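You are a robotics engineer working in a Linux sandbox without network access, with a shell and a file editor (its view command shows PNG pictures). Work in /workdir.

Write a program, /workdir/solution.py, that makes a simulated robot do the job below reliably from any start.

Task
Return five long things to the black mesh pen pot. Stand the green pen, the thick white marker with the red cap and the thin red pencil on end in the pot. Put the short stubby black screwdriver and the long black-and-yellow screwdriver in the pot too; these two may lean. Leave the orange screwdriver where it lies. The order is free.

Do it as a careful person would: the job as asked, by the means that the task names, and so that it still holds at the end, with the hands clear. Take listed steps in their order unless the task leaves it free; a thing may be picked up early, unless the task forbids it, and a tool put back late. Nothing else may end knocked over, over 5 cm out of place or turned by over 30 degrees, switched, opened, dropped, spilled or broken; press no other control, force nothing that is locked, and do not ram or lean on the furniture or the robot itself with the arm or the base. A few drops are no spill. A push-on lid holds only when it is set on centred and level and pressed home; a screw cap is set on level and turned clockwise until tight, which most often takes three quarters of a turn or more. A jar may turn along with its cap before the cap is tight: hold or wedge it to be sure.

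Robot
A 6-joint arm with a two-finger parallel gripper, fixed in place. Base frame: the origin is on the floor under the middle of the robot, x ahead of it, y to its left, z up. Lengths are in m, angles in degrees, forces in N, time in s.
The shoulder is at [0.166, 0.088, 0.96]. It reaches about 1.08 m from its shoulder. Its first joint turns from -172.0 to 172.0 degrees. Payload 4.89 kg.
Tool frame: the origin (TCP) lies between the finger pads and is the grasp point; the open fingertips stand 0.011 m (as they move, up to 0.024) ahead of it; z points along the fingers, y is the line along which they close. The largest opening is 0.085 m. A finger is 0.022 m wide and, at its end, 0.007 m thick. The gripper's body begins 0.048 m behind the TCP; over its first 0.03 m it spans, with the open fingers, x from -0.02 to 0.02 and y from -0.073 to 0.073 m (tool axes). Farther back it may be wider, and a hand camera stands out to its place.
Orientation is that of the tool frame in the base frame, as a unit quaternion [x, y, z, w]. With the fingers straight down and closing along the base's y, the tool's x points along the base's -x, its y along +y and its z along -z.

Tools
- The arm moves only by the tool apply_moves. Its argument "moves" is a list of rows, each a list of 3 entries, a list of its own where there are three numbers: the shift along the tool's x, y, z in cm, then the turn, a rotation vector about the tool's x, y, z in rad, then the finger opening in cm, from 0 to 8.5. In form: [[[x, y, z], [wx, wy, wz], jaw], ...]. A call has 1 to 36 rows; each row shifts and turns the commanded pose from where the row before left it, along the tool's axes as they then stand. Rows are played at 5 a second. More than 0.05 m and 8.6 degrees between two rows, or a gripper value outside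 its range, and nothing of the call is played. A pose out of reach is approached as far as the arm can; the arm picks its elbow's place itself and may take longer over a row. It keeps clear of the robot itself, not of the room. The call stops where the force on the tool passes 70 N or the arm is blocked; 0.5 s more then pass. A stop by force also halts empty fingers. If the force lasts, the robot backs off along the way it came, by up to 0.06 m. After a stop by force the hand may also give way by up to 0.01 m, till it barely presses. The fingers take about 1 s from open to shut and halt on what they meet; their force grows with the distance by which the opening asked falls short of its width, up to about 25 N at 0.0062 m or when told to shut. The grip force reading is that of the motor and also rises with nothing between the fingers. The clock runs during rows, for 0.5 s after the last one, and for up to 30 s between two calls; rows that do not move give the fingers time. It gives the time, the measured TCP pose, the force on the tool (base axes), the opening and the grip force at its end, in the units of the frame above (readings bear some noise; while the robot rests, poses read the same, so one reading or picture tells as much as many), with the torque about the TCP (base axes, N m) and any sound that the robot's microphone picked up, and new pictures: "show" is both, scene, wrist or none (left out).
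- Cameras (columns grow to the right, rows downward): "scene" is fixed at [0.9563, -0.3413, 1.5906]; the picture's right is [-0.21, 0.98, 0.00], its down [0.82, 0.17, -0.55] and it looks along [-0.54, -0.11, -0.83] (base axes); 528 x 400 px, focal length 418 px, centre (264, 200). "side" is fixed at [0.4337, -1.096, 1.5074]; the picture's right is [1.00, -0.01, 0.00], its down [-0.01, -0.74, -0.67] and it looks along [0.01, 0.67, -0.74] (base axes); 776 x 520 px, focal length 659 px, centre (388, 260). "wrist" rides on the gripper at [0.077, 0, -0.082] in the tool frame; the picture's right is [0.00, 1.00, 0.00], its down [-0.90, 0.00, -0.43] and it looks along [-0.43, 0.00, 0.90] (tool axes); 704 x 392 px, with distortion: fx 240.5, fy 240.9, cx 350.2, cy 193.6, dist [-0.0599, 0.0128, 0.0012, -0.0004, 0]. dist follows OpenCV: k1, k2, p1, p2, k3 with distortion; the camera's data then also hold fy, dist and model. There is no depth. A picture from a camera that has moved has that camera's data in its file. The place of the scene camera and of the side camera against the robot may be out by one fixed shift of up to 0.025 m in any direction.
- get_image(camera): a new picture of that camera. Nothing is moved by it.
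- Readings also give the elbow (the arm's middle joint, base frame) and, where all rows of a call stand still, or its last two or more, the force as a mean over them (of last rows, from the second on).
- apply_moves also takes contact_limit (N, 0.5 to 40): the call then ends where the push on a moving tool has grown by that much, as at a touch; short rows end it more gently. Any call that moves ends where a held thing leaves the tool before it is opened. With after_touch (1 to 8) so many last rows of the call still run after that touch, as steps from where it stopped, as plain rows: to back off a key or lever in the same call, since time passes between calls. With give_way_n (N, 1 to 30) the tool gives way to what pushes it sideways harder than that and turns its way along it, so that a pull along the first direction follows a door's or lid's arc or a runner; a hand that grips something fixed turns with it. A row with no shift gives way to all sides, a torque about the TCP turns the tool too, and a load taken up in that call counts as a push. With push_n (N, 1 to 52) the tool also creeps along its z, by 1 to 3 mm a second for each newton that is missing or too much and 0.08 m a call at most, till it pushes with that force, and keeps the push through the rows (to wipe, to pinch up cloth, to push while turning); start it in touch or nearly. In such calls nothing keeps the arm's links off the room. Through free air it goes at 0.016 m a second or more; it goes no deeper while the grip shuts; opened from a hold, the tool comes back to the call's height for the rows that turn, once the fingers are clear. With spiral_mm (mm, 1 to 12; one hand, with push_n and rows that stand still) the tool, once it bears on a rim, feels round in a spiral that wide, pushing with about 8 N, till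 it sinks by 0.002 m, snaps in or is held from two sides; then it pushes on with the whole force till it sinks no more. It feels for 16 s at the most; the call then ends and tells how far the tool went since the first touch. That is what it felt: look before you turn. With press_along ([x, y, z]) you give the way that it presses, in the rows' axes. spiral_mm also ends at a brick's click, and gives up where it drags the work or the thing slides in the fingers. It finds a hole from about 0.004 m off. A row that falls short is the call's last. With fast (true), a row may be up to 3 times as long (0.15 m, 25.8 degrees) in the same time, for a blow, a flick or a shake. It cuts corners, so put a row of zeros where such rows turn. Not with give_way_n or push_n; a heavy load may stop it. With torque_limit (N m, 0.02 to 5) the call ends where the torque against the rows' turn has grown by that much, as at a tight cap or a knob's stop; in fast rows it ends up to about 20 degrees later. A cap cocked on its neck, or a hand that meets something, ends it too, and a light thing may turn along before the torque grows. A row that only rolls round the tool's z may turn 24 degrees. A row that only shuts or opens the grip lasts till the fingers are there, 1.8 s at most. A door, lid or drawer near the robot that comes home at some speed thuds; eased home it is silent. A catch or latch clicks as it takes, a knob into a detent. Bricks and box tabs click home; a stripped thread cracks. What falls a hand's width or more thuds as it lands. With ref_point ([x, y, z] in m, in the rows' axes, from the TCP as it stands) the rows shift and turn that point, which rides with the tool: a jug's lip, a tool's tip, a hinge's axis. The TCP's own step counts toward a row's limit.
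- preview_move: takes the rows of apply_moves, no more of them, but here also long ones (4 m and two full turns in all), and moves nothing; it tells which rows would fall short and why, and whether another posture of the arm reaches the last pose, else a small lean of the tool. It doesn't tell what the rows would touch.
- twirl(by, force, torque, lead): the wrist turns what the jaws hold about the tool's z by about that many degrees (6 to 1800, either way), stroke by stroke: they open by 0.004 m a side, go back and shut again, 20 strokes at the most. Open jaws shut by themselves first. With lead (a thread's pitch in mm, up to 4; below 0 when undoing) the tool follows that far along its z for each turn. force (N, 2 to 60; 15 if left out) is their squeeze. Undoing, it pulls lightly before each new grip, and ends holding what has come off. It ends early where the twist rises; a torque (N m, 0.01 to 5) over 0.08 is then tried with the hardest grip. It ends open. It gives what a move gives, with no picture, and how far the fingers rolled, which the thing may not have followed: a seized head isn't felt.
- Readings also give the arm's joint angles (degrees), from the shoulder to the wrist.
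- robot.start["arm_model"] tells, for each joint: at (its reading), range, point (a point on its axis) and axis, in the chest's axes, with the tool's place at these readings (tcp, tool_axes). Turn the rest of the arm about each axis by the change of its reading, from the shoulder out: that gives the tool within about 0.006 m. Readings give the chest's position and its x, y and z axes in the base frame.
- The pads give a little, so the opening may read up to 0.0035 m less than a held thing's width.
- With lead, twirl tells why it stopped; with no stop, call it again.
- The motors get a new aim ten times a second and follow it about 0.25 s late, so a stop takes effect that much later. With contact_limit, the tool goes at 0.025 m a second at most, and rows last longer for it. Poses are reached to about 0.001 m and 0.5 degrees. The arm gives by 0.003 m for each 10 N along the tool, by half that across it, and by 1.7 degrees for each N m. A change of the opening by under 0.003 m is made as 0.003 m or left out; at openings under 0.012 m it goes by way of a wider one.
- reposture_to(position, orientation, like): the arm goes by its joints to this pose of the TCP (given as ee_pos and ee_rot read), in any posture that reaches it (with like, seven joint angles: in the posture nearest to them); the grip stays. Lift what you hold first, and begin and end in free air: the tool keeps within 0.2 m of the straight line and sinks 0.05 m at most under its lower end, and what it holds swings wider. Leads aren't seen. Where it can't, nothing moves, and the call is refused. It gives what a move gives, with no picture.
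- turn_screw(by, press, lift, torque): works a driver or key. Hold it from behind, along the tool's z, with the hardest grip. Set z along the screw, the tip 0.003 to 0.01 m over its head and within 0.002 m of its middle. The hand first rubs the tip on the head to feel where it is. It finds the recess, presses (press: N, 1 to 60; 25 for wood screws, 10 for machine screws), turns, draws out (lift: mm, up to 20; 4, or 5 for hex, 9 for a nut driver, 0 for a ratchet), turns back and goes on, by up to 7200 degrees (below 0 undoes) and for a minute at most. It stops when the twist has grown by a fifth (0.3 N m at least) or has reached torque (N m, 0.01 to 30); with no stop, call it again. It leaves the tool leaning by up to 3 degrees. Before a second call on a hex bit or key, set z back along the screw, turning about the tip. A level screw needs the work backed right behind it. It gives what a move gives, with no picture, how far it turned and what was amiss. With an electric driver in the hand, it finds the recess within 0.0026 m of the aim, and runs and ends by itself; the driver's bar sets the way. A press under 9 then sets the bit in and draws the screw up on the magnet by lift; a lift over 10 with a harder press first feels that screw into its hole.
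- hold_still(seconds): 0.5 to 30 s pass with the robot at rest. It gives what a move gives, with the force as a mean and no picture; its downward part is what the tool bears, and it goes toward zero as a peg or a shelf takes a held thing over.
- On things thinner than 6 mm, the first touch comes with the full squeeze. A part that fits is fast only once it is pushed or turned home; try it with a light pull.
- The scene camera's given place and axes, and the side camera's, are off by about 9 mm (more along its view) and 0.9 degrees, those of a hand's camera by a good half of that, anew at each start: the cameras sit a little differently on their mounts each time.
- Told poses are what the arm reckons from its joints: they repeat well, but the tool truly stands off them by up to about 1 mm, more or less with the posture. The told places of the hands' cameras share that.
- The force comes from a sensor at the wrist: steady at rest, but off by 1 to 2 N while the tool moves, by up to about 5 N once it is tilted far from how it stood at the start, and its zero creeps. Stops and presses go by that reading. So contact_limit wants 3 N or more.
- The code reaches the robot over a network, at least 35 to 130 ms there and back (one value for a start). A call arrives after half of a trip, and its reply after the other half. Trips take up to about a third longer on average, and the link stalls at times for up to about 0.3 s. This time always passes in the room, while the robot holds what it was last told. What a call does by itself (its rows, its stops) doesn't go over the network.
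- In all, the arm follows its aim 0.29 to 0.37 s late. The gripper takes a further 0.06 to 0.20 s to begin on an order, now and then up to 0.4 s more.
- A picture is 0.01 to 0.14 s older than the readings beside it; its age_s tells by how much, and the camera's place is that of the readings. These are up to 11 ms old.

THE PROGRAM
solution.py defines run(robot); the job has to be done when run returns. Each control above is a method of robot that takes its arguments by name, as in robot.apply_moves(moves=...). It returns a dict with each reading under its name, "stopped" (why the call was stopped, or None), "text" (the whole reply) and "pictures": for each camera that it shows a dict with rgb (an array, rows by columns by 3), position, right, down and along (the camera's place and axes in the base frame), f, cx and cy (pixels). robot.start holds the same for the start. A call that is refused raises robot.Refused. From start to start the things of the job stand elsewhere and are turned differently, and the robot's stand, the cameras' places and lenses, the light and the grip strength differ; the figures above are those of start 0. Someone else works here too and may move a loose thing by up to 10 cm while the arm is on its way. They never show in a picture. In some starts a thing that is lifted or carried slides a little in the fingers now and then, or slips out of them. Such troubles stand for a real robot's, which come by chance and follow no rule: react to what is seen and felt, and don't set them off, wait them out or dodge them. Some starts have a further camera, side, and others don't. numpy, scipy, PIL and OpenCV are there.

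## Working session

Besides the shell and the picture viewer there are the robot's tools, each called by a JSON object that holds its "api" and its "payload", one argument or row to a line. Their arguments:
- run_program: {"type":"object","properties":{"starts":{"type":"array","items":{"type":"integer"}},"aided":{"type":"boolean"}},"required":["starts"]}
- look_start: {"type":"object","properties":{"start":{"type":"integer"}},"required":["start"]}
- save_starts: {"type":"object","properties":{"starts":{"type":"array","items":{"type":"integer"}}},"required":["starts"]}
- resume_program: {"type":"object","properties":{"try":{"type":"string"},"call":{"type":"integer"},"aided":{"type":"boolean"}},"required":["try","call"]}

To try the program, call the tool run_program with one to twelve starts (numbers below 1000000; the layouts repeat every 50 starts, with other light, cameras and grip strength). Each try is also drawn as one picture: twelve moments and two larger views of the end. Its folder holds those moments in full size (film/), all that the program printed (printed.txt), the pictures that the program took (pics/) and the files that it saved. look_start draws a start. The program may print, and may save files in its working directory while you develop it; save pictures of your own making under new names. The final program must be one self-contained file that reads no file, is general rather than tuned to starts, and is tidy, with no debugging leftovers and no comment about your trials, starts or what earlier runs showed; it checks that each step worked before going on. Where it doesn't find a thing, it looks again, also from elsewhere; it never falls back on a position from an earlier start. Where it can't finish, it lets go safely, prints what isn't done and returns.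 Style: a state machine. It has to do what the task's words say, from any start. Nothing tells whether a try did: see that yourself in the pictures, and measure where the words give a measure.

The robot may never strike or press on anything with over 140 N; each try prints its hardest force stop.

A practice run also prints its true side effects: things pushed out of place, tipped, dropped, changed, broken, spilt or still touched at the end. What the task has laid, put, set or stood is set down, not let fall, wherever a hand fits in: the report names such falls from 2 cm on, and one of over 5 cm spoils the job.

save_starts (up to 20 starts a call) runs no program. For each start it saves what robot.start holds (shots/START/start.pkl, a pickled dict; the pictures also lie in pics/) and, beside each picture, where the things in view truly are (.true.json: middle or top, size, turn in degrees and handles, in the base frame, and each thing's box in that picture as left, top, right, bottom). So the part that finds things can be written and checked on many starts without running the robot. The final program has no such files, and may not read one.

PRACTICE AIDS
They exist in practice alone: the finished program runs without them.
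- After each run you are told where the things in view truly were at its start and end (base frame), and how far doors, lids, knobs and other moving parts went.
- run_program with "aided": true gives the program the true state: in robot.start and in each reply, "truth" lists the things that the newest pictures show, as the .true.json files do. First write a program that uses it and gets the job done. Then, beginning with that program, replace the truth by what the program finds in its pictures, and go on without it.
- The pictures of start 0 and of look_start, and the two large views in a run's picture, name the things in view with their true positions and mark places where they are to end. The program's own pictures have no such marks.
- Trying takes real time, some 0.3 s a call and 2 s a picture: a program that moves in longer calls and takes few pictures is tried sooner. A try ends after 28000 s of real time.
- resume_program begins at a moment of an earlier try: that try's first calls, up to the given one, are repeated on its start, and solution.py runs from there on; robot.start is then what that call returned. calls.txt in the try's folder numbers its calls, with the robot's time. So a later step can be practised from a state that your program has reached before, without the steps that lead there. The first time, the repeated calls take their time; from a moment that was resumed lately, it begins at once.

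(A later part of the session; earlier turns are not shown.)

```bash
cd /workdir; cat src/c_view3.py dev/trace.py dev/util.py dev/brief.py dev/t_f1.py; ls runs | tail -30
```

```text
# ---------------------------------------------------------------- finding the pot

POT_RINGS = (0.0988, 0.0115)  # heights of the glints on its rim and on the band round its foot
RING_RADIUS = 0.0395
RING_ANGLES = np.arange(0, 360, 7.5) * DEG
RING_NORMALS = np.tile(heading(RING_ANGLES), (2, 1))
RING_POINTS = RING_RADIUS * RING_NORMALS + np.repeat(POT_RINGS, len(RING_ANGLES))[:, None] * UP


def pot_score(views, places, reach):
    """For many places at once: how plainly the pictures show the pot's two wire rings there."""
    out, rings = RING_NORMALS, RING_POINTS
    weight = np.repeat([1.0, 0.7], len(RING_ANGLES))
    total = seen = 0
    for view in views:
        sight = unit(view.camera.p - places[0] - rings)
        across = unit(np.cross(np.cross(UP, out), sight))
        step = max(1.4 * reach * float(view.pixel_size(places[0] + POT_HEIGHT * UP)), 2.5 * MM)
        values, clear = view.sample(places[:, None] + np.vstack([rings - step * across, rings, rings + step * across]))
        before, on, after = np.split(values[..., LIGHT], 3, axis=1)
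        clear = np.min(np.split(clear, 3, axis=1), axis=0)
        total, seen = total + clear * soft(on - (before + after) / 2, 0.25), seen + clear
    return (total / np.maximum(seen, 1)) @ weight / np.maximum((seen > 0) @ weight, 0.5 * weight.sum())


def fit_pot(place, views):
    """The place near this one that fits the pictures best, and its score."""
    views = best_views(views, place + RING_POINTS, 4)
    if not views:
        return place, 0.0
    shifts = 5 * MM * np.eye(2, 3)
    best = place + climb(lambda offsets, reach: pot_score(views, place + offsets @ shifts, reach), 2) @ shifts
    return best, float(pot_score(views, best[None], FINE)[0])


class EdgeMap:
    """How sharp an edge of each direction the pictures show at each cell of a level plane."""
    CELL = 2 * MM
    WAYS = 12

    def __init__(self, views, around, radius, height):
        self.grid = level_grid(around - radius, around + radius, height, self.CELL)
        total = np.zeros((self.WAYS,) + self.grid.shape[:2], np.float32)
        self.seen = np.zeros(self.grid.shape[:2], np.float32)
        for view in views:
            maps, clear = view.sample(self.grid)
            weight = (cv2.erode(clear, np.ones((3, 3))) * unit(view.camera.p - self.grid)[..., 2] ** 4)
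            weight = weight.astype(np.float32)
            dx, dy = (cv2.Sobel(maps[..., LIGHT].copy(), -1, *order) / 4 for order in ((1, 0), (0, 1)))
            for way in range(self.WAYS):
                c, s = heading(way * math.pi / self.WAYS)[:2].tolist()
                total[way] += weight * (soft(abs(c * dx + s * dy), 0.16) - soft(abs(c * dy - s * dx), 0.16))
            self.seen += weight
        self.edges = np.array([cv2.GaussianBlur(layer, (0, 0), 0.7) for layer in total / (self.seen + 0.3)])

    def ring(self, radius):
        """Mean edge strength along a circle round every cell."""
        cells = np.round(radius * heading(RING_ANGLES)[:, :2] / self.CELL).astype(int)
        ways = np.round(RING_ANGLES / math.pi * self.WAYS).astype(int) % self.WAYS
        pad = int(cells.max())
        edges = np.pad(self.edges, ((0, 0), (pad, pad), (pad, pad)))
        rows, columns = self.seen.shape
        return sum(edges[way, y:y + rows, x:x + columns] for (x, y), way in zip(cells + pad, ways)) / len(ways)


def find_pot(views, bench, around, radius):
    """The place within this radius at which the pictures best show the pot's rings, and its score."""
    maps = [EdgeMap(views, around, radius + POT_RADIUS, bench + height) for height in POT_RINGS]
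    scores = sum(edges.ring(size) for edges in maps for size in (POT_BORE - MM, POT_RADIUS + MM))
    guesses = [maps[0].grid[cell] - POT_RINGS[0] * UP for cell in peaks(scores, 3 + int(10 * radius), 6)]
    return max((fit_pot(guess, views) for guess in guesses), key=lambda fit: fit[1])


# ---------------------------------------------------------------- calibration

def bench_matches(views, bench, search):
    """Pairs of rays, from two views each, that look at the same bit of the bench's mottled top."""
    cell, half = 1.25 * MM, 18
    spots = np.array([view.on_level(np.array([[0, -0.3, 1]]), bench)[0] for view in views])
    grid = level_grid(spots.min(axis=0) - 0.25, spots.max(axis=0) + 0.25, bench, cell)
    margin = half + int(search / cell)
    plans = []
    for view in views:
        maps, clear = view.sample(grid)
        light = maps[..., LIGHT].copy()
        clear *= unit(view.camera.p - grid)[..., 2] > 0.62
        plans.append((soft(cv2.GaussianBlur(light, (0, 0), 1.3) - cv2.GaussianBlur(light, (0, 0), 7), 0.15),
                      cv2.erode(clear, np.ones((2 * half + 9,) * 2), borderValue=0)))
    matches = []
    for (i, (a, clear_a)), (j, (b, clear_b)) in itertools.combinations(enumerate(plans), 2):
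        pairs = []
        for row, column in np.argwhere((clear_a * clear_b)[margin:-margin:half, margin:-margin:half]) * half + margin:
            fit = cv2.matchTemplate(b[row - margin:row + margin + 1, column - margin:column + margin + 1],
                                    a[row - half:row + half + 1, column - half:column + half + 1], cv2.TM_CCOEFF_NORMED)
            _, top, _, (x, y) = cv2.minMaxLoc(fit)
            if top < 0.65 or not (0 < x < fit.shape[1] - 1 and 0 < y < fit.shape[0] - 1):
                continue
            slope = np.array([fit[y, x + 1] - fit[y, x - 1], fit[y + 1, x] - fit[y - 1, x]]) / 2
            skew = (fit[y + 1, x + 1] + fit[y - 1, x - 1] - fit[y + 1, x - 1] - fit[y - 1, x + 1]) / 4
            bend = np.array([[fit[y, x + 1] + fit[y, x - 1] - 2 * top, skew],
                             [skew, fit[y + 1, x] + fit[y - 1, x] - 2 * top]])
            if np.linalg.eigvalsh(bend)[1] < -0.015:
                shift = np.array([x, y]) - (margin - half) - np.linalg.solve(bend, slope)
                pairs.append([grid[row, column], grid[row, column] + np.append(shift * cell, 0)])
        if pairs:
            pairs = np.array(pairs)
            matches.append((i, j, views[i].rays(views[i].project(pairs[:, 0])),
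                            views[j].rays(views[j].project(pairs[:, 1]))))
    return matches


def calibrate(views, bench):
    """The hand camera's mounting error and the bench's height that make the views agree."""
    guess = np.append(np.zeros(6), bench)
    doubt = np.array([6 * MM] * 3 + [0.7 * DEG] * 3 + [0.03])

    def misfit(x, matches):
        for view in views:
            view.mount(x[:6])
        gaps = [views[i].on_level(a, x[6]) - views[j].on_level(b, x[6]) for i, j, a, b in matches]
        return np.concatenate([gap[:, :2].ravel() / MM for gap in gaps] + [(x - guess) / doubt])

    x = guess
    for search, scales in ((0.025, (4, 1.5)), (0.006, (1, 0.5))):
        misfit(x, [])
        matches = bench_matches(views, x[6], search)
        for scale in scales:
            x = least_squares(misfit, x, args=(matches,), loss="cauchy", f_scale=scale, x_scale=doubt).x
    misfit(x, [])
    return x[:6], float(x[6])




# ---- development tracing (not part of the final program)
import pickle, time, traceback
TN={'stubby screwdriver':'stubby screwdriver','marker':'marker pen','pen':'pen','pencil':'pencil','long screwdriver':'flat screwdriver'}
SHORT={STUBBY:'stub',MARKER:'mark',PEN:'pen',PENCIL:'pncl',DRIVER:'drvr'}
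class Spy:
    def __init__(s,robot): s.r=robot; s.T={t['name']:t for t in robot.start.get('truth',[])}; s.fresh=set(); s.t=0; s.n=0; s.log=[]; s.state=''
    def __getattr__(s,k): return getattr(s.r,k)
    def apply_moves(s,**k):
        s.n+=1; r=s.r.apply_moves(**k); s.t=r['time']
        if r['stopped'] and 'contact_limit' in k: s.touch(r)
        if r.get('sound'): s.say('SOUND %s'%r['sound'])
        return r
    def get_image(s,**k):
        s.n+=1; r=s.r.get_image(**k); s.fresh={t['name'] for t in r.get('truth',[])}; s.T.update({t['name']:t for t in r.get('truth',[])}); s.pic=r['pictures'][k['camera']]; return r
    def say(s,x): LOGF.write('%4d %5.0f %-8s %s\n'%(s.n,s.t,s.state,x)); LOGF.flush()
def true_lean(t):
    L=t['size'][0]; h=t['foot_top_z'][1]-t['foot_top_z'][0]
    return max(abs(90-t['tilt']),math.acos(min(h/L,1))/DEG)
def run(robot):
    global LOGF
    LOGF=open('trace.txt','w'); spy=Spy(robot); job=Job(spy); room=job.room; eyes=job.eyes; arm=job.arm
    def err(rod):
        t=spy.T.get(TN[rod.kind.name])
        if t is None or t['name'] not in spy.fresh: return ''
        e=(rod.centre-t['centre'])*1000; side=unit(np.cross(UP,rod.axis))
        return 'err %.0f %.0f %.0f yaw %.0f'%(e@rod.axis,e@side,e@np.cross(rod.axis,side),(bearing(rod.axis)/DEG-t['yaw']+180)%360-180)
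    def touch(r):
        pose=Pose(np.array(r['ee_pos']),Rotation.from_quat(r['ee_rot']).as_matrix())
        if spy.state=='insert': spy.say('  touch foot %s F %s'%(np.round((arm.held.moved(pose).at(job.grip.end*job.kind.half)-room.pot-POT_FLOOR*UP)*1000),r['contact_force']))
        elif spy.state=='take' and job.kind in room.lying: spy.say('  touch dz %.1f F %s'%((pose.p[2]-job.grip.pose(room.lying[job.kind],room.bench).p[2])*1000,r['contact_force']))
        else: spy.say('  touch z %.0f F %s'%((pose.p[2]-room.bench)*1000,r['contact_force']))
    spy.touch=touch; g0=globals(); g0['MAX_TROUBLES']=24
    def wrap_state(name):
        f=getattr(job,name)
        def g():
            spy.state=name
            try: n=f()
            except Exception as e:
                spy.say('TROUBLE %s %r gap %.1f at %s'%(job.kind and SHORT[job.kind],e,arm.gap*1000,arm.pose.p.round(3))); raise
            if name=='survey': spy.say('bench %.4f mount %s'%(room.bench,np.round(eyes.mount*1000,1)))
            if name=='approach': spy.say('%s end %d slant %.0f potting %d -> %s'%(SHORT[job.kind],job.grip.end,job.grip.slant/DEG,job.grip.potting,n.__name__))
            if name in('take','straighten'): spy.say('slant %.0f place %.0f '%(job.grip.slant/DEG,job.grip.place/MM)+'gap %.1f'%(arm.gap*1000))
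            if name=='carry' and job.slot:
                ah=bearing(room.pot-arm.kin.base)-8*DEG; spy.say('slot r %.0f az %.0f hand %.0f -> %s'%(job.slot.radius*1000,(job.slot.angle-ah)/DEG,(job.slot.hand-ah)/DEG,n.__name__))
            if name=='insert': spy.say('-> %s'%n.__name__)
            if name=='verify':
                ah=bearing(room.pot-arm.kin.base)-8*DEG
                for k,r in room.potted.items():
                    t=spy.T.get(TN[k.name]); spy.say('  %s %.2f lean %.0f az %.0f %s %s'%(SHORT[k],r.score,r.lean()/DEG,((bearing(r.axis*np.sign(r.axis[2]))-ah)/DEG+180)%360-180,err(r),'true %.0f'%true_lean(t) if t else ''))
            return n
        g.__name__=name; setattr(job,name,g)
    for name in STATES: wrap_state(name)
    f_loc=eyes.locate
    def locate(kind,views,around,radius,*a):
        ok=f_loc(kind,views,around,radius,*a); r=room.lying.get(kind)
        spy.say('locate %s %s'%(SHORT[kind],'%.2f %s %s'%(r.score,r.centre[:2].round(3),err(r)) if ok else 'NO %s'%[round(x.score,2) for x in find_lying(kind,views,room.bench,around,radius)[:3]]))
        t=spy.T.get(TN[kind.name])
        if CHEAT and kind is STUBBY and t and t['name'] in spy.fresh|{spy.state=='survey' and t['name']}:
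            r=kind.lying(t['centre'],t['yaw']*DEG,room.bench)
            if np.linalg.norm((r.centre-around)[:2])<radius: room.note_lying(r); return True
        return ok
    eyes.locate=locate
    f_tr=eyes.track
    def track(rod,views):
        ok=f_tr(rod,views); r=room.lying.get(rod.kind); t=spy.T.get(TN[rod.kind.name])
        if CHEAT and rod.kind is STUBBY and t and t['name'] in spy.fresh: room.note_lying(STUBBY.lying(t['centre'],t['yaw']*DEG,room.bench)); return True
        return ok
    eyes.track=track
    g_=globals(); f_fit=g_['fit_pot']; last=[]
    def fit_pot2(*a): r=f_fit(*a); last.append(r); return r
    g_['fit_pot']=fit_pot2
    for nm in ('locate_pot','pot_strayed'):
        def h(*a,f=getattr(eyes,nm),nm=nm):
            last.clear(); ok=f(*a); p,sc=max(last or [(room.pot,0)],key=lambda r:r[1]); t=spy.T.get('pen pot')
            spy.say('%s %s %.2f %s'%(nm,'ok' if ok==(nm=='locate_pot') else 'NO',sc,'err %s'%np.round((p-t['centre'])[:2]*1000) if t else p[:2].round(3)))
            return ok
        setattr(eyes,nm,h)
    if DROPS:
        rs=np.random.default_rng(int(robot.start['pictures']['wrist']['rgb'].sum())%1000); todo=[KINDS[i] for i in rs.choice(5,DROPS,replace=False)]; f_ps=eyes.pot_strayed
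        def ps():
            r=f_ps()
            if job.kind in todo:
                todo.remove(job.kind); spy.say('TEST DROP %s'%SHORT[job.kind])
                robot.apply_moves(moves=[[[0,0,0],[0,0,0],arm.gap*100+1.5]]); arm.set_opening(0)
            return r
        eyes.pot_strayed=ps
    f_snap=eyes.snap
    def snap():
        before=arm.held; v=f_snap()
        spy.log.append(dict(n=spy.n,state=spy.state,kind=job.kind and job.kind.name,jpg=cv2.imencode('.png',spy.pic['rgb'][:,:,::-1])[1],pic={k:x for k,x in spy.pic.items() if k!='rgb'},p=arm.pose.p,R=arm.pose.R,gap=arm.gap,truth={k:spy.T[k] for k in spy.fresh},
            before=before and (before.centre,before.axis),held=arm.held and (arm.held.centre,arm.held.axis),pot=room.pot,potted={k.name:(r.centre,r.axis) for k,r in room.potted.items()},end=job.grip and job.grip.end))
        return v
    eyes.snap=snap
    try: job.run()
    except Exception: spy.say(traceback.format_exc()); raise
    finally:
        if SAVE: pickle.dump(dict(log=spy.log,mount=eyes.mount,bench=room.bench),open('log.pkl','wb'))
SAVE=True
CHEAT=False
DROPS=0
STATES=[n for n in 'survey choose search_pot search search_in_pot approach take lay put_back carry insert release verify recover straighten finish'.split() if hasattr(Job,n)]
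exec(open('/workdir/dev/load.py').read())
def load_log(run):
    D=pickle.load(open(f'/workdir/runs/{run}/log.pkl','rb')); return D
def view_of(l,D):
    rgb=cv2.imdecode(l['jpg'],1)[:,:,::-1]
    v=View(dict(l['pic'],rgb=rgb),Pose(l['p'],l['R']),l['gap']).mount(D['mount']); v.rgb=rgb; return v
KN={k.name:k for k in KINDS}
def true_rod(kind,t,bench):
    return kind.lying(t['centre'],t['yaw']*DEG,bench)
def outline(v,rod):
    pl=np.linspace(-rod.kind.half,rod.kind.half,96); side=unit(np.cross(rod.axis,v.camera.p-rod.centre))
    r=rod.kind.radius(pl)[:,None]
    return v.project(np.vstack([rod.at(pl)+r*side,(rod.at(pl)-r*side)[::-1]]))
def crop(v,rods,size=260,pad=1.25,gain=1.0,cols=((0,255,0),(0,0,255),(255,128,0))):
    os_=[outline(v,r) for r in rods]; a=np.vstack(os_); c=(a.min(0)+a.max(0))/2; h=max((a.max(0)-a.min(0)).max()/2*pad,20)
    s=size/(2*h); M=np.array([[s,0,size/2-s*c[0]],[0,s,size/2-s*c[1]]],float)
    im=cv2.warpAffine(np.ascontiguousarray(v.rgb[:,:,::-1]),M,(size,size),flags=cv2.INTER_CUBIC)
    im=np.clip(im*float(gain),0,255).astype(np.uint8)
    for o,col in zip(os_,cols):
        if col is not None: cv2.polylines(im,[((o*s+M[:,2])*16).astype(np.int32)],True,col,1,cv2.LINE_AA,4)
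    return im
def sheet(ims,n,path='/workdir/dev/a.png'):
    ims=list(ims)
    while len(ims)%n: ims.append(ims[0]*0)
    cv2.imwrite(path,np.vstack([np.hstack(ims[i:i+n]) for i in range(0,len(ims),n)]))
def label(im,t,y=14): cv2.putText(im,str(t),(3,y),0,0.45,(0,255,255),1); return im
def strip(v,rod,L=0.11,W=0.018,res=0.2*MM,gain=1.3):
    s,w=np.meshgrid(np.arange(-L,L,res),np.arange(-W,W,res)); side=unit(np.cross(rod.axis,v.camera.p-rod.centre))
    px=v.project(rod.at(s)+w[...,None]*side)
    im=cv2.remap(np.ascontiguousarray(v.rgb[:,:,::-1]),px,None,cv2.INTER_CUBIC); im=np.clip(im*float(gain),0,255).astype(np.uint8)
    for x in range(-100,101,10): cv2.line(im,(int((x*MM+L)/res),0),(int((x*MM+L)/res),8 if x%50 else 16),(0,255,255),1)
    return im
def all_logs(pats=('012','013')):
    for p in pats:
        for f in sorted(glob.glob(f'/workdir/runs/{p}*/log.pkl')): yield f.split('/')[-2],pickle.load(open(f,'rb'))
import sys,re,glob
for run in sys.argv[1:]:
  for f in sorted(glob.glob(f'/workdir/runs/{run}*/trace.txt')):
    L=open(f).read().split('\n'); print('==',f.split('/')[-2],L[-2][:11])
    for i,l in enumerate(L):
        if re.search('TROUBLE| NO |SOUND|Traceback|Error|-> (carry|put_back|choose|search_pot)',l) and not l[11:].startswith('take'+' '*5+'gap'):
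            if 'insert   -> carry' in l: print(L[i-1][:110] if 'touch' in L[i-1] else '',end='\n' if 'touch' in L[i-1] else '')
            print(re.sub(r"Trouble\(|; the commanded pose is now the measured one|stopped in ",'',l)[:125])
exec(open('/workdir/dev/util.py').read())
for run,ns,hint in(('022_start77',(36,38),(.4,-.45)),('022_start73',(87,89),(.47,-.58))):
    D=load_log(run); L=D['log']; bench=D['bench']; sv=[view_of(l,D) for l in L if l['state']=='survey']; T0={}
    for l in L:
        if l['state']=='survey': T0.update(l['truth'])
    ls=[l for l in L if ns[0]-1<=l['n']<=ns[1]]; vs=[view_of(l,D) for l in ls]; t=ls[-1]['truth']['stubby screwdriver']; tr=true_rod(STUBBY,t,bench)
    others=[true_rod(k,T0[TN[k.name]],bench) for k in KINDS[1:]]
    print(run,[l['n'] for l in ls],t['centre'],t['yaw'],t['tilt'],'true fit %.2f'%fit_lying(tr,vs).score,[round(fit_lying(tr,[v]).score,2) for v in vs])
    for r in find_lying(STUBBY,vs,bench,np.array([*hint,bench]),.3)[:4]:
        print('  %.2f'%r.score,r.centre[:2].round(3),'before %.2f'%fit_lying(r,sv).score,'overlap',[r.overlap(o) for o in others])
    print('  guesses',[(round(g.score,2),round(g.apart(tr)*1000)) for g in sorted(guesses_by_warmth(STUBBY,vs,bench,np.array([*hint,bench]),.3),key=lambda g:g.apart(tr))[:3]])
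D=load_log('022_start74'); l=[l for l in D['log'] if l['n']==156][0]
kin=Kinematics(start_of(24)); room=Room(kin); room.bench=D['bench']; room.pot=l['pot']; room.potted={KN[k]:Rod(KN[k],*v) for k,v in l['potted'].items()}
T0={}
for x in D['log'][:9]: T0.update(x['truth'])
print(kin.base, start_of(24)['ee_pos'],D['log'][0]['p'])
for k in KINDS: room.last_seen[k]=true_rod(k,T0[TN[k.name]],room.bench)
rod=DRIVER.lying((.472,-.833),131*DEG,room.bench); room.note_lying(rod)
for g in potting_grips(DRIVER)+moving_grips(DRIVER):
    p=g.pose(rod,room.bench); top=room.above(p,np.vstack([hand_spheres(g.opening),rod.seen_from(p).spheres()]))
    print('%d/%.0f/%.0f:'%(g.end,g.place/MM,g.slant/DEG)+''.join('ny'[room.arm_fits(p.towards(top,s))] for s in(0,.5,1))+'%.0f'%(1000*min(room.hand_gap(p.towards(top,s),g.opening,DRIVER) for s in np.linspace(0,1,12))),end=' ')
020_start56
020_start57
021_start58
021_start59
021_start60
021_start61
021_start62
021_start63
021_start64
021_start65
021_start66
021_start67
022_start68
022_start69
022_start70
022_start71
022_start72
022_start73
022_start74
022_start75
022_start76
022_start77
023_start73
023_start77
023_start78
023_start79
023_start80
023_start81
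023_start82
023_start83
```

```bash
cd /workdir; cat runs/023_start73/trace.txt | cut -c1-170 | head -190
```

```text
  20    35 survey   locate_pot ok 0.70 err [ 2. -1.]
  20    35 survey   locate drvr 0.64 [ 0.289 -0.607] err -0 -3 -2 yaw -0
  20    35 survey   locate pncl 0.84 [ 0.4   -0.396] err 3 0 -0 yaw 0
  20    35 survey   locate pen 0.66 [ 0.775 -0.324] err 1 -1 -0 yaw 0
  20    35 survey   locate mark 0.80 [ 0.622 -0.344] err 2 -1 -0 yaw -1
  20    35 survey   locate stub 0.57 [ 0.43 -0.6 ] err 3 -2 -1 yaw 1
  20    35 survey   bench 0.7498 mount [-1.1  5.6 -1.8  5.4  1.6 -0.5]
  22    56 approach locate stub 0.75 [ 0.431 -0.6  ] err 4 -2 -1 yaw 2
  25    62 approach locate stub 0.70 [ 0.431 -0.599] err 4 -1 -1 yaw -2
  26    64 approach stub end 1 slant 90 potting 0 -> take
  28    69 take       touch dz -3.5 F [0.0, 0.2, 0.9]
  31    73 take     TROUBLE stub Trouble('stopped in row 4: the held thing left the tool; the commanded pose is now the measured one') gap 0.9 at [ 0.406 -0.591  0.865]
  38    84 search   locate drvr 0.71 [ 0.288 -0.608] err -1 -3 -3 yaw -0
  38    84 search   locate pncl 0.90 [ 0.401 -0.396] err 3 1 -0 yaw -0
  38    84 search   locate stub 0.69 [ 0.436 -0.605] err 3 -0 -1 yaw 2
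  40    93 approach locate stub 0.74 [ 0.439 -0.606] err 6 -0 -1 yaw 2
  43    98 approach locate stub 0.79 [ 0.439 -0.606] err 5 0 -1 yaw 2
  44   100 approach stub end 1 slant 90 potting 0 -> take
  46   105 take       touch dz -3.7 F [-0.2, 0.2, 1.1]
  49   109 take     slant 90 place -26 gap 35.5
  50   110 lay      TROUBLE stub Trouble('stopped in row 4: the held thing left the tool; the commanded pose is now the measured one') gap 0.0 at [ 0.412 -0.604  0.901]
  56   120 search   locate drvr 0.69 [ 0.288 -0.609] err -2 -3 -3 yaw -1
  56   120 search   locate pncl 0.82 [ 0.401 -0.396] err 4 1 -0 yaw -0
  56   120 search   locate stub 0.59 [ 0.297 -0.715] err 1 7 2 yaw -1
  56   120 approach TROUBLE stub Trouble('there is no way to take the stubby screwdriver') gap 52.9 at [ 0.447 -0.653  0.979]
  60   130 search   locate drvr 0.70 [ 0.289 -0.609] err -2 -3 -3 yaw 1
  60   130 search   locate stub 0.61 [ 0.295 -0.715] err 2 5 3 yaw 5
  60   130 approach TROUBLE stub Trouble('there is no way to take the stubby screwdriver') gap 52.4 at [ 0.294 -0.766  0.978]
  62   138 approach locate mark 0.85 [ 0.623 -0.342] err 2 1 -0 yaw 0
  65   142 approach locate mark 0.84 [ 0.623 -0.343] err 2 1 -0 yaw -0
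  66   143 approach mark end -1 slant 45 potting 1 -> take
  68   148 take       touch dz -2.2 F [-1.7, -0.7, 2.1]
  71   153 take     slant 45 place 44 gap 20.1
  73   156 carry    locate_pot ok 0.73 err [ 3. -1.]
  73   156 carry    slot r 22 az -78 hand 0 -> insert
  76   160 insert   pot_strayed ok 0.00 err [ 3. -1.]
  78   168 insert     touch foot [-19. -10.   4.] F [-0.2, -0.1, 1.2]
  78   168 insert   -> release
  89   183 verify   locate_pot ok 0.64 err [ 2. -1.]
  89   183 verify     mark 0.45 lean 0 az -176 err 1 -4 1 yaw -132 true 0
  93   192 search   locate drvr 0.72 [ 0.288 -0.609] err -2 -3 -3 yaw -0
  93   192 search   locate stub NO [0.63, 0.55, 0.47]
 107   223 search   locate drvr 0.69 [ 0.288 -0.609] err -2 -3 -3 yaw -1
 107   223 search   locate pncl 0.88 [ 0.4   -0.396] err 3 0 -0 yaw 0
 107   223 search   locate pen 0.65 [ 0.775 -0.324] err 0 -1 -0 yaw 0
 107   223 search   locate stub NO [0.57, 0.34, 0.34]
 125   265 search   locate drvr 0.53 [ 0.289 -0.608] err -1 -3 -2 yaw -1
 125   265 search   locate pncl 0.83 [ 0.401 -0.396] err 4 0 -0 yaw 0
 125   265 search   locate pen 0.64 [ 0.775 -0.324] err 1 -1 -0 yaw 0
 125   265 search   locate stub NO [0.47, 0.41, 0.36]
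 133   290 approach locate pen 0.66 [ 0.775 -0.324] err 1 -1 -0 yaw 1
 136   295 approach locate pen 0.72 [ 0.775 -0.324] err 1 -1 -0 yaw 0
 137   296 approach pen end -1 slant 45 potting 1 -> take
 139   301 take       touch dz -1.4 F [-1.3, -1.0, 1.9]
 142   306 take     TROUBLE pen Trouble('stopped in row 8: the held thing left the tool; the commanded pose is now the measured one') gap 0.0 at [ 0.715 -0.394  0.886]
 148   317 search   locate drvr 0.76 [ 0.288 -0.608] err -1 -3 -3 yaw -1
 148   317 search   locate stub 0.62 [ 0.295 -0.715] err 2 5 3 yaw 4
 148   317 approach TROUBLE stub Trouble('there is no way to take the stubby screwdriver') gap 28.1 at [ 0.294 -0.766  0.978]
 152   327 search   locate drvr 0.74 [ 0.288 -0.608] err -1 -2 -3 yaw -1
 152   327 search   locate stub 0.63 [ 0.295 -0.715] err 2 5 3 yaw 4
 152   327 approach TROUBLE stub Trouble('there is no way to take the stubby screwdriver') gap 28.1 at [ 0.293 -0.766  0.979]
 158   338 search   locate pncl 0.80 [ 0.4   -0.397] err 3 -0 -0 yaw 0
 158   338 search   locate pen 0.59 [ 0.674 -0.453] err 1 -1 -0 yaw 0
 160   341 approach locate pen 0.63 [ 0.674 -0.452] err 2 -0 -0 yaw 1
 163   345 approach locate pen 0.74 [ 0.674 -0.452] err 1 0 -0 yaw 0
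 164   347 approach pen end -1 slant 45 potting 1 -> take
 166   351 take       touch dz -1.5 F [-1.3, -1.5, 2.0]
 169   356 take     slant 45 place 40 gap 9.2
 171   360 carry    locate_pot ok 0.60 err [ 2. -1.]
 171   360 carry    slot r 14 az -150 hand 0 -> insert
 174   366 insert   pot_strayed ok 0.00 err [ 2. -1.]
 176   373 insert     touch foot [-9.  8.  2.] F [0.0, 0.0, 1.1]
 176   373 insert   -> release
 187   387 verify   locate_pot ok 0.61 err [ 2. -1.]
 187   387 verify     mark 0.39 lean 4 az -23 err 1 4 3 yaw -28 true 0
 187   387 verify     pen 0.41 lean 13 az -146 err 0 -2 3 yaw 2 true 13
 191   397 search   locate drvr 0.75 [ 0.288 -0.609] err -2 -3 -3 yaw -1
 191   397 search   locate stub NO [0.6, 0.54, 0.44]
 205   426 search   locate drvr 0.68 [ 0.289 -0.607] err -1 -3 -2 yaw -1
 205   426 search   locate pncl 0.88 [ 0.4   -0.396] err 3 0 -0 yaw 0
 205   426 search   locate stub NO [0.55, 0.43, 0.34]
 223   467 search   locate drvr 0.57 [ 0.288 -0.609] err -2 -3 -3 yaw -1
 223   467 search   locate pncl 0.83 [ 0.4   -0.396] err 3 0 -0 yaw -0
 223   467 search   locate stub NO [0.47, 0.43, 0.39]
 231   488 approach locate pncl 0.86 [ 0.401 -0.395] err 3 1 -0 yaw 0
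 234   492 approach locate pncl 0.90 [ 0.401 -0.396] err 4 1 -0 yaw 0
 235   493 approach pncl end -1 slant 45 potting 1 -> take
 237   498 take       touch dz -1.4 F [-0.8, 0.4, 1.1]
 240   502 take     slant 45 place 50 gap 7.7
 242   505 carry    locate_pot ok 0.50 err [ 2. -1.]
 242   505 carry    slot r 16 az 118 hand 0 -> insert
 245   510 insert   pot_strayed ok 0.00 err [ 2. -1.]
 247   517 insert     touch foot [12. 11.  4.] F [-0.4, -0.2, 1.4]
 247   517 insert   -> release
 258   532 verify   locate_pot ok 0.55 err [ 2. -1.]
 258   532 verify     mark 0.42 lean 5 az -30 err 1 3 4 yaw -35 true 0
 258   532 verify     pen 0.40 lean 13 az -151 err -0 -2 2 yaw -3 true 13
 258   532 verify     pncl 0.54 lean 10 az 134 err 1 -4 1 yaw 4 true 6
 262   542 search   locate drvr 0.76 [ 0.288 -0.608] err -2 -2 -3 yaw -1
 262   542 search   locate stub 0.62 [ 0.295 -0.715] err 2 5 3 yaw 4
 262   542 approach TROUBLE stub Trouble('there is no way to take the stubby screwdriver') gap 18.0 at [ 0.292 -0.765  0.978]
 266   551 search   locate drvr 0.76 [ 0.288 -0.608] err -2 -3 -3 yaw -1
 266   551 search   locate stub 0.63 [ 0.295 -0.714] err 2 5 3 yaw 4
 266   551 approach TROUBLE stub Trouble('there is no way to take the stubby screwdriver') gap 18.0 at [ 0.292 -0.766  0.978]
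 268   557 approach locate drvr 0.78 [ 0.288 -0.608] err -1 -3 -3 yaw -1
 271   563 approach locate drvr 0.67 [ 0.289 -0.608] err -1 -3 -2 yaw -1
 272   564 approach drvr end 1 slant 90 potting 0 -> take
 274   569 take       touch dz -2.9 F [-0.4, -0.2, 0.2]
 277   573 take     slant 90 place -18 gap 27.2
 280   580 lay        touch z 25 F [-1.0, -0.1, 0.1]
 288   591 search   locate drvr 0.62 [ 0.379 -0.549] err -1 -2 -2 yaw 1
 288   591 search   locate stub 0.75 [ 0.295 -0.715] err 2 5 3 yaw 5
 290   599 approach locate stub 0.75 [ 0.294 -0.714] err 1 4 2 yaw 6
 293   607 approach locate stub 0.74 [ 0.293 -0.714] err 2 4 3 yaw 6
 294   609 approach stub end 1 slant 90 potting 0 -> take
 296   614 take       touch dz -3.7 F [-0.6, 0.5, 0.2]
 299   619 take     slant 90 place -26 gap 35.5
 302   632 lay        touch z 23 F [-0.5, 0.3, 0.2]
 308   644 approach locate stub 0.74 [ 0.389 -0.655] err -1 6 2 yaw 5
 311   653 approach locate stub 0.69 [ 0.39  -0.655] err -1 6 2 yaw 4
 312   655 approach stub end -1 slant 35 potting 1 -> take
 314   660 take       touch dz -1.3 F [2.3, 2.8, -1.9]
 317   664 take     slant 35 place 27 gap 6.0
 319   668 carry    locate_pot ok 0.52 err [ 3. -1.]
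 319   668 carry    slot r 18 az 3 hand 0 -> insert
 321   676 insert     touch foot [  1.  -4. 132.] F [-0.2, 0.1, 1.2]
 321   676 insert   TROUBLE stub Trouble("the stubby screwdriver didn't get to the bottom of the pot") gap 6.0 at [ 0.408 -0.75   0.977]
 325   680 carry    locate_pot ok 0.53 err [ 2. -1.]
 325   680 carry    slot r 18 az 63 hand 60 -> insert
 328   689 insert   pot_strayed ok 0.00 err [ 2. -1.]
 329   693 insert     touch foot [18. -3. 43.] F [1.2, 1.6, -2.2]
 329   693 insert   TROUBLE stub Trouble("the stubby screwdriver didn't get to the bottom of the pot") gap 6.0 at [ 0.413 -0.761  0.887]
 333   699 carry    locate_pot ok 0.50 err [ 2. -0.]
 333   699 carry    slot r 18 az 18 hand 20 -> insert
 336   707 insert   pot_strayed ok 0.00 err [ 2. -0.]
 337   711 insert     touch foot [ 10. -15.  47.] F [0.3, 0.5, 0.1]
 337   711 insert   TROUBLE stub Trouble("the stubby screwdriver didn't get to the bottom of the pot") gap 6.0 at [ 0.419 -0.765  0.892]
 341   716 carry    locate_pot ok 0.45 err [ 2. -1.]
 341   716 carry    slot r 18 az -27 hand -20 -> insert
 343   724 insert     touch foot [ -0.  -4. 136.] F [-0.7, 0.2, 2.0]
 343   724 insert   TROUBLE stub Trouble("the stubby screwdriver didn't get to the bottom of the pot") gap 6.0 at [ 0.424 -0.759  0.98 ]
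 348   740 lay        touch z 30 F [2.3, 2.1, -1.9]
 358   755 verify   locate_pot ok 0.55 err [ 2. -1.]
 364   764 verify   locate_pot ok 0.62 err [ 2. -1.]
 364   764 verify     mark 0.40 lean 4 az -12 err 1 5 1 yaw -28 true 1
 364   764 verify     pen 0.47 lean 32 az -70 err 0 2 4 yaw -1 true 26
 364   764 verify     pncl 0.70 lean 36 az -162 err 0 -1 2 yaw -1 true 33
 370   787 straighten slant 45 place 51 gap 8.8
 372   790 carry    locate_pot ok 0.53 err [ 2. -1.]
 372   790 carry    slot r 14 az -240 hand 0 -> insert
 375   796 insert   pot_strayed ok 0.00 err [ 2. -1.]
 377   804 insert     touch foot [10. 11.  2.] F [-0.4, 0.1, 0.9]
 377   804 insert   -> release
 388   819 verify   locate_pot ok 0.55 err [ 2. -1.]
 394   828 verify   locate_pot ok 0.56 err [ 2. -1.]
 394   828 verify     mark 0.44 lean 0 az 22 err 1 3 -3 yaw 23 true 0
 394   828 verify     pncl 0.70 lean 35 az -164 err 1 -2 2 yaw -1 true 34
 394   828 verify     pen 0.33 lean 9 az 101 err 2 -3 -2 yaw 2 true 7
 400   853 straighten slant 45 place 61 gap 7.7
 402   857 carry    locate_pot ok 0.52 err [ 2. -1.]
 402   857 carry    slot r 16 az 73 hand 0 -> insert
 405   862 insert   pot_strayed ok 0.00 err [ 2. -1.]
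 407   870 insert     touch foot [17. -1.  1.] F [-0.6, -0.1, 0.8]
 407   870 insert   -> release
 418   886 verify   locate_pot ok 0.56 err [ 2. -1.]
 424   894 verify   locate_pot ok 0.60 err [ 2. -1.]
 424   894 verify     mark 0.43 lean 5 az -34 err 1 4 4 yaw 67 true 0
 424   894 verify     pen 0.55 lean 35 az -25 err 2 5 -1 yaw 0 true 34
 424   894 verify     pncl 0.68 lean 34 az -24 err 3 3 1 yaw 0 true 32
 430   916 straighten slant 55 place 57 gap 6.8
 432   918 carry    locate_pot ok 0.47 err [3. 1.]
 432   918 carry    slot r 14 az -150 hand 0 -> insert
 435   924 insert   pot_strayed ok 0.00 err [3. 1.]
 437   932 insert     touch foot [-10.   9.   2.] F [0.5, 0.6, 0.4]
 437   932 insert   -> release
 448   946 verify   locate_pot ok 0.57 err [ 2. -1.]
 454   955 verify   locate_pot ok 0.59 err [ 2. -1.]
 454   955 verify     mark 0.45 lean 5 az -37 err 0 5 4 yaw -87 true 0
 454   955 verify     pncl 0.60 lean 11 az -156 err 1 -1 2 yaw 1 true 11
 454   955 verify     pen 0.58 lean 35 az -47 err 0 4 0 yaw -1 true 34
 460   979 straighten slant 55 place 51 gap 6.5
 462   982 carry    locate_pot ok 0.50 err [ 3. -2.]
 462   982 carry    slot r 14 az -210 hand -20 -> insert
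 465   990 insert   pot_strayed ok 0.00 err [ 3. -2.]
 467   997 insert     touch foot [ 3. 14.  3.] F [-1.3, 0.5, 1.4]
 467   997 insert   -> release
 478  1012 verify   locate_pot ok 0.53 err [ 3. -1.]
 484  1021 verify   locate_pot ok 0.59 err [ 3. -1.]
 484  1021 verify     mark 0.50 lean 31 az 43 err 1 -1 -3 yaw 1 true 19
 484  1021 verify     pncl 0.66 lean 33 az -66 err 2 1 3 yaw -1 true 30
```

```bash
cd /workdir; cat runs/023_start82/trace.txt | cut -c1-150 | sed -n 1,150p; cat dev/load.py dev/t_show.py dev/t_pics.py dev/ends.py dev/leans.py
```

```text
  20    39 survey   locate_pot ok 0.57 err [ 2. -1.]
  20    39 survey   locate drvr 0.61 [ 0.255 -0.611] err -1 -2 -2 yaw -0
  20    39 survey   locate pncl 0.76 [ 0.385 -0.514] err 3 -1 0 yaw 0
  20    39 survey   locate pen 0.50 [ 0.777 -0.54 ] err 3 3 0 yaw 3
  20    39 survey   locate mark 0.77 [ 0.653 -0.43 ] err -1 3 0 yaw 0
  20    39 survey   locate stub 0.69 [ 0.375 -0.685] err 4 2 -1 yaw -4
  20    39 survey   bench 0.7502 mount [-0.7 -0.5  3.3 -4.2 -9.   0.6]
  22    55 approach locate stub 0.83 [ 0.374 -0.686] err 5 1 -1 yaw -1
  25    60 approach locate stub 0.87 [ 0.374 -0.684] err 3 1 -1 yaw -1
  26    62 approach stub end 1 slant 90 potting 0 -> take
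  28    68 take       touch dz -4.5 F [-0.1, -0.7, 0.8]
  31    72 take     slant 90 place -26 gap 36.0
  34    88 lay        touch z 22 F [-0.4, -0.8, 1.0]
  40   100 approach locate stub 0.68 [ 0.379 -0.688] err 4 -2 -1 yaw -1
  43   105 approach locate stub 0.69 [ 0.379 -0.687] err 5 -1 -0 yaw -2
  44   107 approach stub end -1 slant 35 potting 1 -> take
  46   112 take       touch dz -2.1 F [0.5, -0.3, 0.5]
  49   116 take     slant 35 place 27 gap 6.1
  51   120 carry    locate_pot ok 0.73 err [ 2. -1.]
  51   120 carry    slot r 18 az 18 hand 20 -> insert
  54   125 insert   pot_strayed ok 0.00 err [ 2. -1.]
  56   132 insert     touch foot [  8. -16.   4.] F [0.9, -2.0, 3.8]
  56   132 insert   -> release
  67   148 verify   locate_pot ok 0.69 err [ 2. -1.]
  67   148 verify     stub 0.40 lean 6 az -84 err -1 5 6 yaw 80 true 7
  69   156 approach locate mark 0.76 [ 0.653 -0.43 ] err -0 2 0 yaw 1
  72   160 approach locate mark 0.82 [ 0.653 -0.43 ] err 0 2 0 yaw 0
  73   162 approach mark end -1 slant 45 potting 1 -> take
  75   167 take       touch dz -2.6 F [0.7, -2.2, 4.4]
  78   171 take     TROUBLE mark Trouble('stopped in row 5: the held thing left the tool; the commanded pose is now the measured one') gap 0.0 at [ 0.
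  86   182 search   locate pncl 0.82 [ 0.385 -0.515] err 3 -2 0 yaw 1
  86   182 search   locate pen 0.53 [ 0.776 -0.542] err 2 1 0 yaw -2
  86   182 search   locate mark 0.76 [ 0.626 -0.461] err -0 2 0 yaw 1
  88   191 approach locate mark 0.76 [ 0.626 -0.46 ] err 0 2 0 yaw 1
  91   196 approach locate mark 0.82 [ 0.626 -0.46 ] err 0 1 0 yaw 1
  92   197 approach mark end -1 slant 45 potting 1 -> take
  94   202 take       touch dz -2.7 F [-1.1, -1.6, 4.3]
  97   207 take     slant 45 place 44 gap 20.0
  99   212 carry    locate_pot ok 0.72 err [ 2. -1.]
  99   212 carry    slot r 22 az -78 hand 0 -> insert
 102   217 insert   pot_strayed ok 0.00 err [ 2. -1.]
 104   225 insert     touch foot [-20.  -7.   0.] F [0.5, -2.7, 3.5]
 104   225 insert   -> release
 115   240 verify   locate_pot ok 0.58 err [ 2. -1.]
 115   240 verify     stub 0.40 lean 6 az -84 err -1 5 5 yaw 80 true 7
 115   240 verify     mark 0.65 lean 0 az -127 err -0 -0 2 yaw 166 true 0
 117   248 approach locate pen 0.48 [ 0.776 -0.54 ] err 2 3 0 yaw 4
 120   253 approach locate pen 0.63 [ 0.776 -0.544] err 2 -0 0 yaw -0
 121   254 approach pen end 1 slant 45 potting 1 -> take
 123   259 take       touch dz -2.3 F [-0.8, -1.3, 4.0]
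 126   264 take     slant 45 place -42 gap 11.9
 128   269 carry    locate_pot ok 0.58 err [ 2. -1.]
 128   269 carry    slot r 14 az -135 hand 0 -> insert
 131   274 insert   pot_strayed ok 0.00 err [ 2. -1.]
 133   282 insert     touch foot [-11.   9.  -2.] F [0.4, -2.7, 3.6]
 133   282 insert   -> release
 144   297 verify   locate_pot ok 0.58 err [ 2. -1.]
 144   297 verify     stub 0.40 lean 6 az -84 err -1 5 6 yaw 80 true 7
 144   297 verify     mark 0.62 lean 1 az -103 err 1 -0 3 yaw -107 true 0
 144   297 verify     pen 0.48 lean 11 az -149 err 0 1 3 yaw 8 true 10
 146   302 approach locate pncl 0.74 [ 0.386 -0.515] err 4 -1 0 yaw 0
 149   307 approach locate pncl 0.84 [ 0.386 -0.515] err 4 -1 0 yaw 0
 150   308 approach pncl end -1 slant 45 potting 1 -> take
 152   314 take       touch dz -2.1 F [-0.5, 0.9, -0.5]
 155   318 take     slant 45 place 50 gap 7.5
 157   320 carry    locate_pot ok 0.50 err [ 2. -1.]
 157   320 carry    slot r 16 az 118 hand 0 -> insert
 160   326 insert   pot_strayed ok 0.00 err [ 2. -1.]
 162   333 insert     touch foot [14.  9.  3.] F [0.7, -2.4, 3.5]
 162   333 insert   -> release
 173   349 verify   locate_pot ok 0.48 err [ 2. -1.]
 173   349 verify     stub 0.40 lean 6 az -84 err -1 5 6 yaw 80 true 7
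 173   349 verify     mark 0.48 lean 1 az 62 err 1 0 -4 yaw 58 true 0
 173   349 verify     pen 0.48 lean 9 az -155 err -1 2 3 yaw 2 true 10
 173   349 verify     pncl 0.42 lean 12 az 149 err 4 -2 2 yaw 8 true 6
 175   355 approach locate drvr 0.72 [ 0.255 -0.611] err -1 -2 -2 yaw -0
 178   363 approach locate drvr NO [0.34, 0.34, 0.11]
 179   365 approach drvr end 1 slant 90 potting 0 -> take
 181   370 take       touch dz -4.1 F [-1.1, -0.3, 1.2]
 184   375 take     TROUBLE drvr Trouble('stopped in row 9: the held thing left the tool; the commanded pose is now the measured one') gap 0.0 at [ 0.
 193   385 search   locate drvr 0.65 [ 0.208 -0.619] err -2 -4 4 yaw -2
 195   388 approach locate drvr 0.71 [ 0.208 -0.62 ] err -4 -4 4 yaw -2
 195   388 approach drvr end 1 slant 65 potting 1 -> recover
 197   390 approach locate drvr 0.65 [ 0.208 -0.619] err -2 -5 4 yaw -2
 200   398 approach locate drvr 0.56 [ 0.208 -0.619] err -3 -5 4 yaw -2
 201   399 approach drvr end 1 slant 75 potting 1 -> take
 202   401 take       touch dz 13.7 F [-0.7, -0.8, 1.3]
 205   406 take     slant 75 place -52 gap 33.1
 207   408 carry    locate_pot ok 0.53 err [ 2. -1.]
 207   408 carry    slot r 10 az 160 hand 60 -> insert
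 210   416 insert   pot_strayed ok 0.00 err [ 2. -1.]
 211   418 insert     touch foot [ 2. 11. 94.] F [-0.8, -2.2, 3.4]
 211   418 insert   TROUBLE drvr Trouble("the long screwdriver didn't get to the bottom of the pot") gap 33.1 at [ 0.25  -0.778  1.015]
 215   424 carry    locate_pot ok 0.52 err [ 2. -1.]
 215   424 carry    slot r 4 az 160 hand 60 -> insert
 218   433 insert   pot_strayed ok 0.00 err [ 2. -1.]
 219   439 insert     touch foot [ 1.  2. 12.] F [-0.8, -2.4, 3.6]
 219   439 insert   TROUBLE drvr Trouble("the long screwdriver didn't get to the bottom of the pot") gap 33.1 at [ 0.259 -0.755  0.93 ]
 223   446 carry    locate_pot ok 0.52 err [ 2. -1.]
 223   446 carry    slot r 10 az 340 hand 0 -> insert
 226   454 insert   pot_strayed ok 0.00 err [ 2. -1.]
 228   462 insert     touch foot [ -4. -12.   2.] F [0.1, -2.7, 3.9]
 228   462 insert   -> release
 239   477 verify   locate_pot ok 0.33 err [ 2. -1.]
 245   486 verify   locate_pot ok 0.34 err [ 2. -1.]
 245   486 verify     stub 0.40 lean 6 az -84 err 1 10 -3 yaw 149 true 6
 245   486 verify     mark 0.51 lean 32 az 57 err -1 3 -1 yaw -7 true 15
 245   486 verify     pen 0.53 lean 35 az 76 err 0 2 0 yaw -1 true 31
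 245   486 verify     pncl 0.49 lean 29 az 75 err 3 1 7 yaw -0 true 32
 245   486 verify     drvr 0.07 lean 4 az 8 err -10 -48 65 yaw -163 true 25
 251   498 search   locate drvr NO [0.13, 0.12, 0.11]
 255   504 search   locate drvr NO [0.22, 0.2, 0.2]
 269   533 search   locate drvr NO [0.3, 0.15, 0.12]
 287   566 search   locate drvr NO [0.17, 0.12, 0.11]
 287   566 straighten TROUBLE mark Trouble('there is no way to take the marker where it stands') gap 41.2 at [ 0.618 -0.764  0.966]
 287   566 straighten TROUBLE pen Trouble('there is no way to take the pen where it stands') gap 41.2 at [ 0.618 -0.764  0.966]
 293   588 straighten slant 45 place 73 gap 7.2
 295   592 carry    locate_pot ok 0.32 err [ 2. -2.]
 295   592 carry    slot r 16 az 238 hand 0 -> insert
 298   602 insert   pot_strayed ok 0.00 err [ 2. -2.]
 300   609 insert     touch foot [-15.   8.   5.] F [1.5, -2.4, 3.6]
 300   609 insert   -> release
 311   624 verify   locate_pot ok 0.30 err [ 2. -1.]
 317   638 verify   locate_pot ok 0.34 err [ 2. -1.]
 317   638 verify     stub 0.40 lean 6 az -84 err 1 14 -6 yaw 145 true 9
 317   638 verify     mark 0.25 lean 15 az 164 err 4 24 -16 yaw 91 true 16
 317   638 verify     pen 0.22 lean 33 az 63 err -0 2 -2 yaw -1 true 32
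 317   638 verify     drvr 0.10 lean 30 az -15 err 17 -2 13 yaw -177 true 73
 317   638 verify     pncl 0.34 lean 7 az -165 err -0 -2 2 yaw 5 true 7
 323   652 search   locate drvr NO [0.18, 0.13, 0.13]
 327   658 search   locate drvr NO [0.2, 0.18, 0.18]
 341   687 search   locate drvr NO [0.29, 0.27, 0.11]
 359   720 search   locate drvr NO [0.13, 0.12, 0.1]
 365   730 search   locate mark NO [0.26, 0.25, 0.25]
 379   758 search   locate mark NO [0.34, 0.24, 0.16]
 397   792 search   locate mark NO [0.21, 0.2, 0.18]
 400   807 straighten   touch z 124 F [0.7, 0.0, 2.7]
 400   807 straighten TROUBLE pen Trouble('the hand met something on its way in') gap 28.1 at [ 0.301 -0.772  0.874]
 407   817 verify   locate_pot ok 0.30 err [ 2. -1.]
 413   831 verify   locate_pot ok 0.32 err [ 2. -1.]
 413   831 verify     stub 0.40 lean 6 az -84 err 1 14 -7 yaw 145 true 9
 413   831 verify     mark 0.29 lean 28 az 73 err -3 -0 -4 yaw -0 true 16
 413   831 verify     pen 0.22 lean 32 az 62 err 0 0 -2 yaw -2 true 32
 413   831 verify     drvr 0.08 lean 31 az -15 err 17 -2 12 yaw -178 true 73
 413   831 verify     pncl 0.47 lean 7 az -162 err 1 -2 2 yaw 9 true 7
 419   845 search   locate mark NO [0.28, 0.21, 0.2]
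 433   873 search   locate mark NO [0.33, 0.24, 0.18]
 451   906 search   locate mark NO [0.27, 0.24, 0.21]
 457   914 search   locate drvr NO [0.16, 0.15, 0.13]
 471   943 search   locate drvr NO [0.27, 0.11, 0.11]
import glob,pickle,json,sys,time
import numpy as np
for _f in sorted(glob.glob('/workdir/src/*.py')): exec(compile(open(_f).read(),_f,'exec'))
TN={'stubby screwdriver':'stubby screwdriver','marker':'marker pen','pen':'pen','pencil':'pencil','long screwdriver':'flat screwdriver'}
def truth_of(i):
    T={}
    for f in glob.glob(f'/workdir/shots/{i}/pics/*.true.json'):
        for t in json.load(open(f))['things']: T[t['name']]=t
    return T
def start_of(i): return pickle.load(open(f'/workdir/shots/{i}/start.pkl','rb'))
exec(open('/workdir/dev/util.py').read())
D=load_log(sys.argv[1]); lo,hi=int(sys.argv[2]),int(sys.argv[3]); ims=[]
for l in D['log']:
    if lo<=l['n']<=hi:
        v=view_of(l,D); c=v.project(l['pot']+0.11*UP); x,y=int(np.clip(c[0]-110,0,484)),int(np.clip(c[1]-120,0,172))
        ims.append(label(cv2.resize(np.clip(v.rgb[y:y+220,x:x+220,::-1]*1.3,0,255).astype(np.uint8),(330,330),interpolation=cv2.INTER_CUBIC),l['n']))
sheet(ims[:6],3)
exec(open('/workdir/dev/util.py').read())
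ims=[]
for a in sys.argv[1:]:
    run,ns=a.split(':'); D=load_log(run)
    for n in map(int,ns.split(',')):
        l=min(D['log'],key=lambda l:abs(l['n']-n)); v=view_of(l,D)
        ims.append(label(cv2.resize(np.clip(v.rgb[:,:,::-1]*1.2,0,255).astype(np.uint8),(598,333),interpolation=cv2.INTER_AREA),'%s %d'%(run[-2:],l['n'])))
        print(run,l['n'],{k[:6]:(np.round(t['centre'],3).tolist(),t.get('yaw')) for k,t in l['truth'].items() if k in('stubby screwdriver','flat screwdriver')})
sheet(ims,2)
exec(open('/workdir/dev/util.py').read())
ims=[]
for run in sys.argv[1:]:
  for f in sorted(glob.glob(f'/workdir/runs/{run}*/log.pkl')):
    D=pickle.load(open(f,'rb')); ls=[l for l in D['log'] if l['state'] in('verify','finish')][-2:]
    for l in ls:
        v=view_of(l,D); c=v.project(l['pot']+0.1*UP); x,y=int(np.clip(c[0]-100,0,504)),int(np.clip(c[1]-125,0,162))
        ims.append(label(np.clip(v.rgb[y:y+230,x:x+200,::-1]*1.3,0,255).astype(np.uint8).copy(),f.split('/')[-2][4:]))
sheet(ims,6)
import re,glob,sys
for p in sys.argv[1:]:
  for f in sorted(glob.glob(f'/workdir/runs/{p}*/trace.txt')):
    T=open(f).read(); last={}
    for m in re.finditer(r'verify +(\w+) (-?[\d.]+) lean (\d+) .*true (\d+)',T): last[m[1]]=(m[2],m[3],m[4])
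    print(f.split('/')[-2],' '.join('%s %2s/%2s'%(k,last[k][1],last[k][2]) for k in('mark','pen','pncl','drvr') if k in last),'regrips',len(re.findall('straighten (slant|TROUBLE)',T)),'unsure',len(re.findall(r'search +locate \w+ NO',T)))
```

```bash
cd /workdir; python3 dev/t_pics.py 023_start82:193,200,207,210,237,243
```

```text
023_start82 193 {'flat s': ([0.204, -0.616, 0.759], 81.0), 'stubby': ([0.263, -0.805, 0.801], 112.0)}
023_start82 200 {'flat s': ([0.204, -0.616, 0.759], 81.0), 'stubby': ([0.263, -0.805, 0.801], 112.0)}
023_start82 207 {'flat s': ([0.311, -0.744, 0.969], 113.0), 'stubby': ([0.263, -0.805, 0.801], 112.0)}
023_start82 210 {'flat s': ([0.283, -0.797, 0.97], -51.0), 'stubby': ([0.263, -0.805, 0.801], 112.0)}
023_start82 237 {'flat s': ([0.246, -0.832, 0.849], -93.0), 'stubby': ([0.271, -0.795, 0.8], 43.0)}
023_start82 243 {'flat s': ([0.246, -0.832, 0.849], -93.0), 'stubby': ([0.271, -0.795, 0.8], 43.0)}
```

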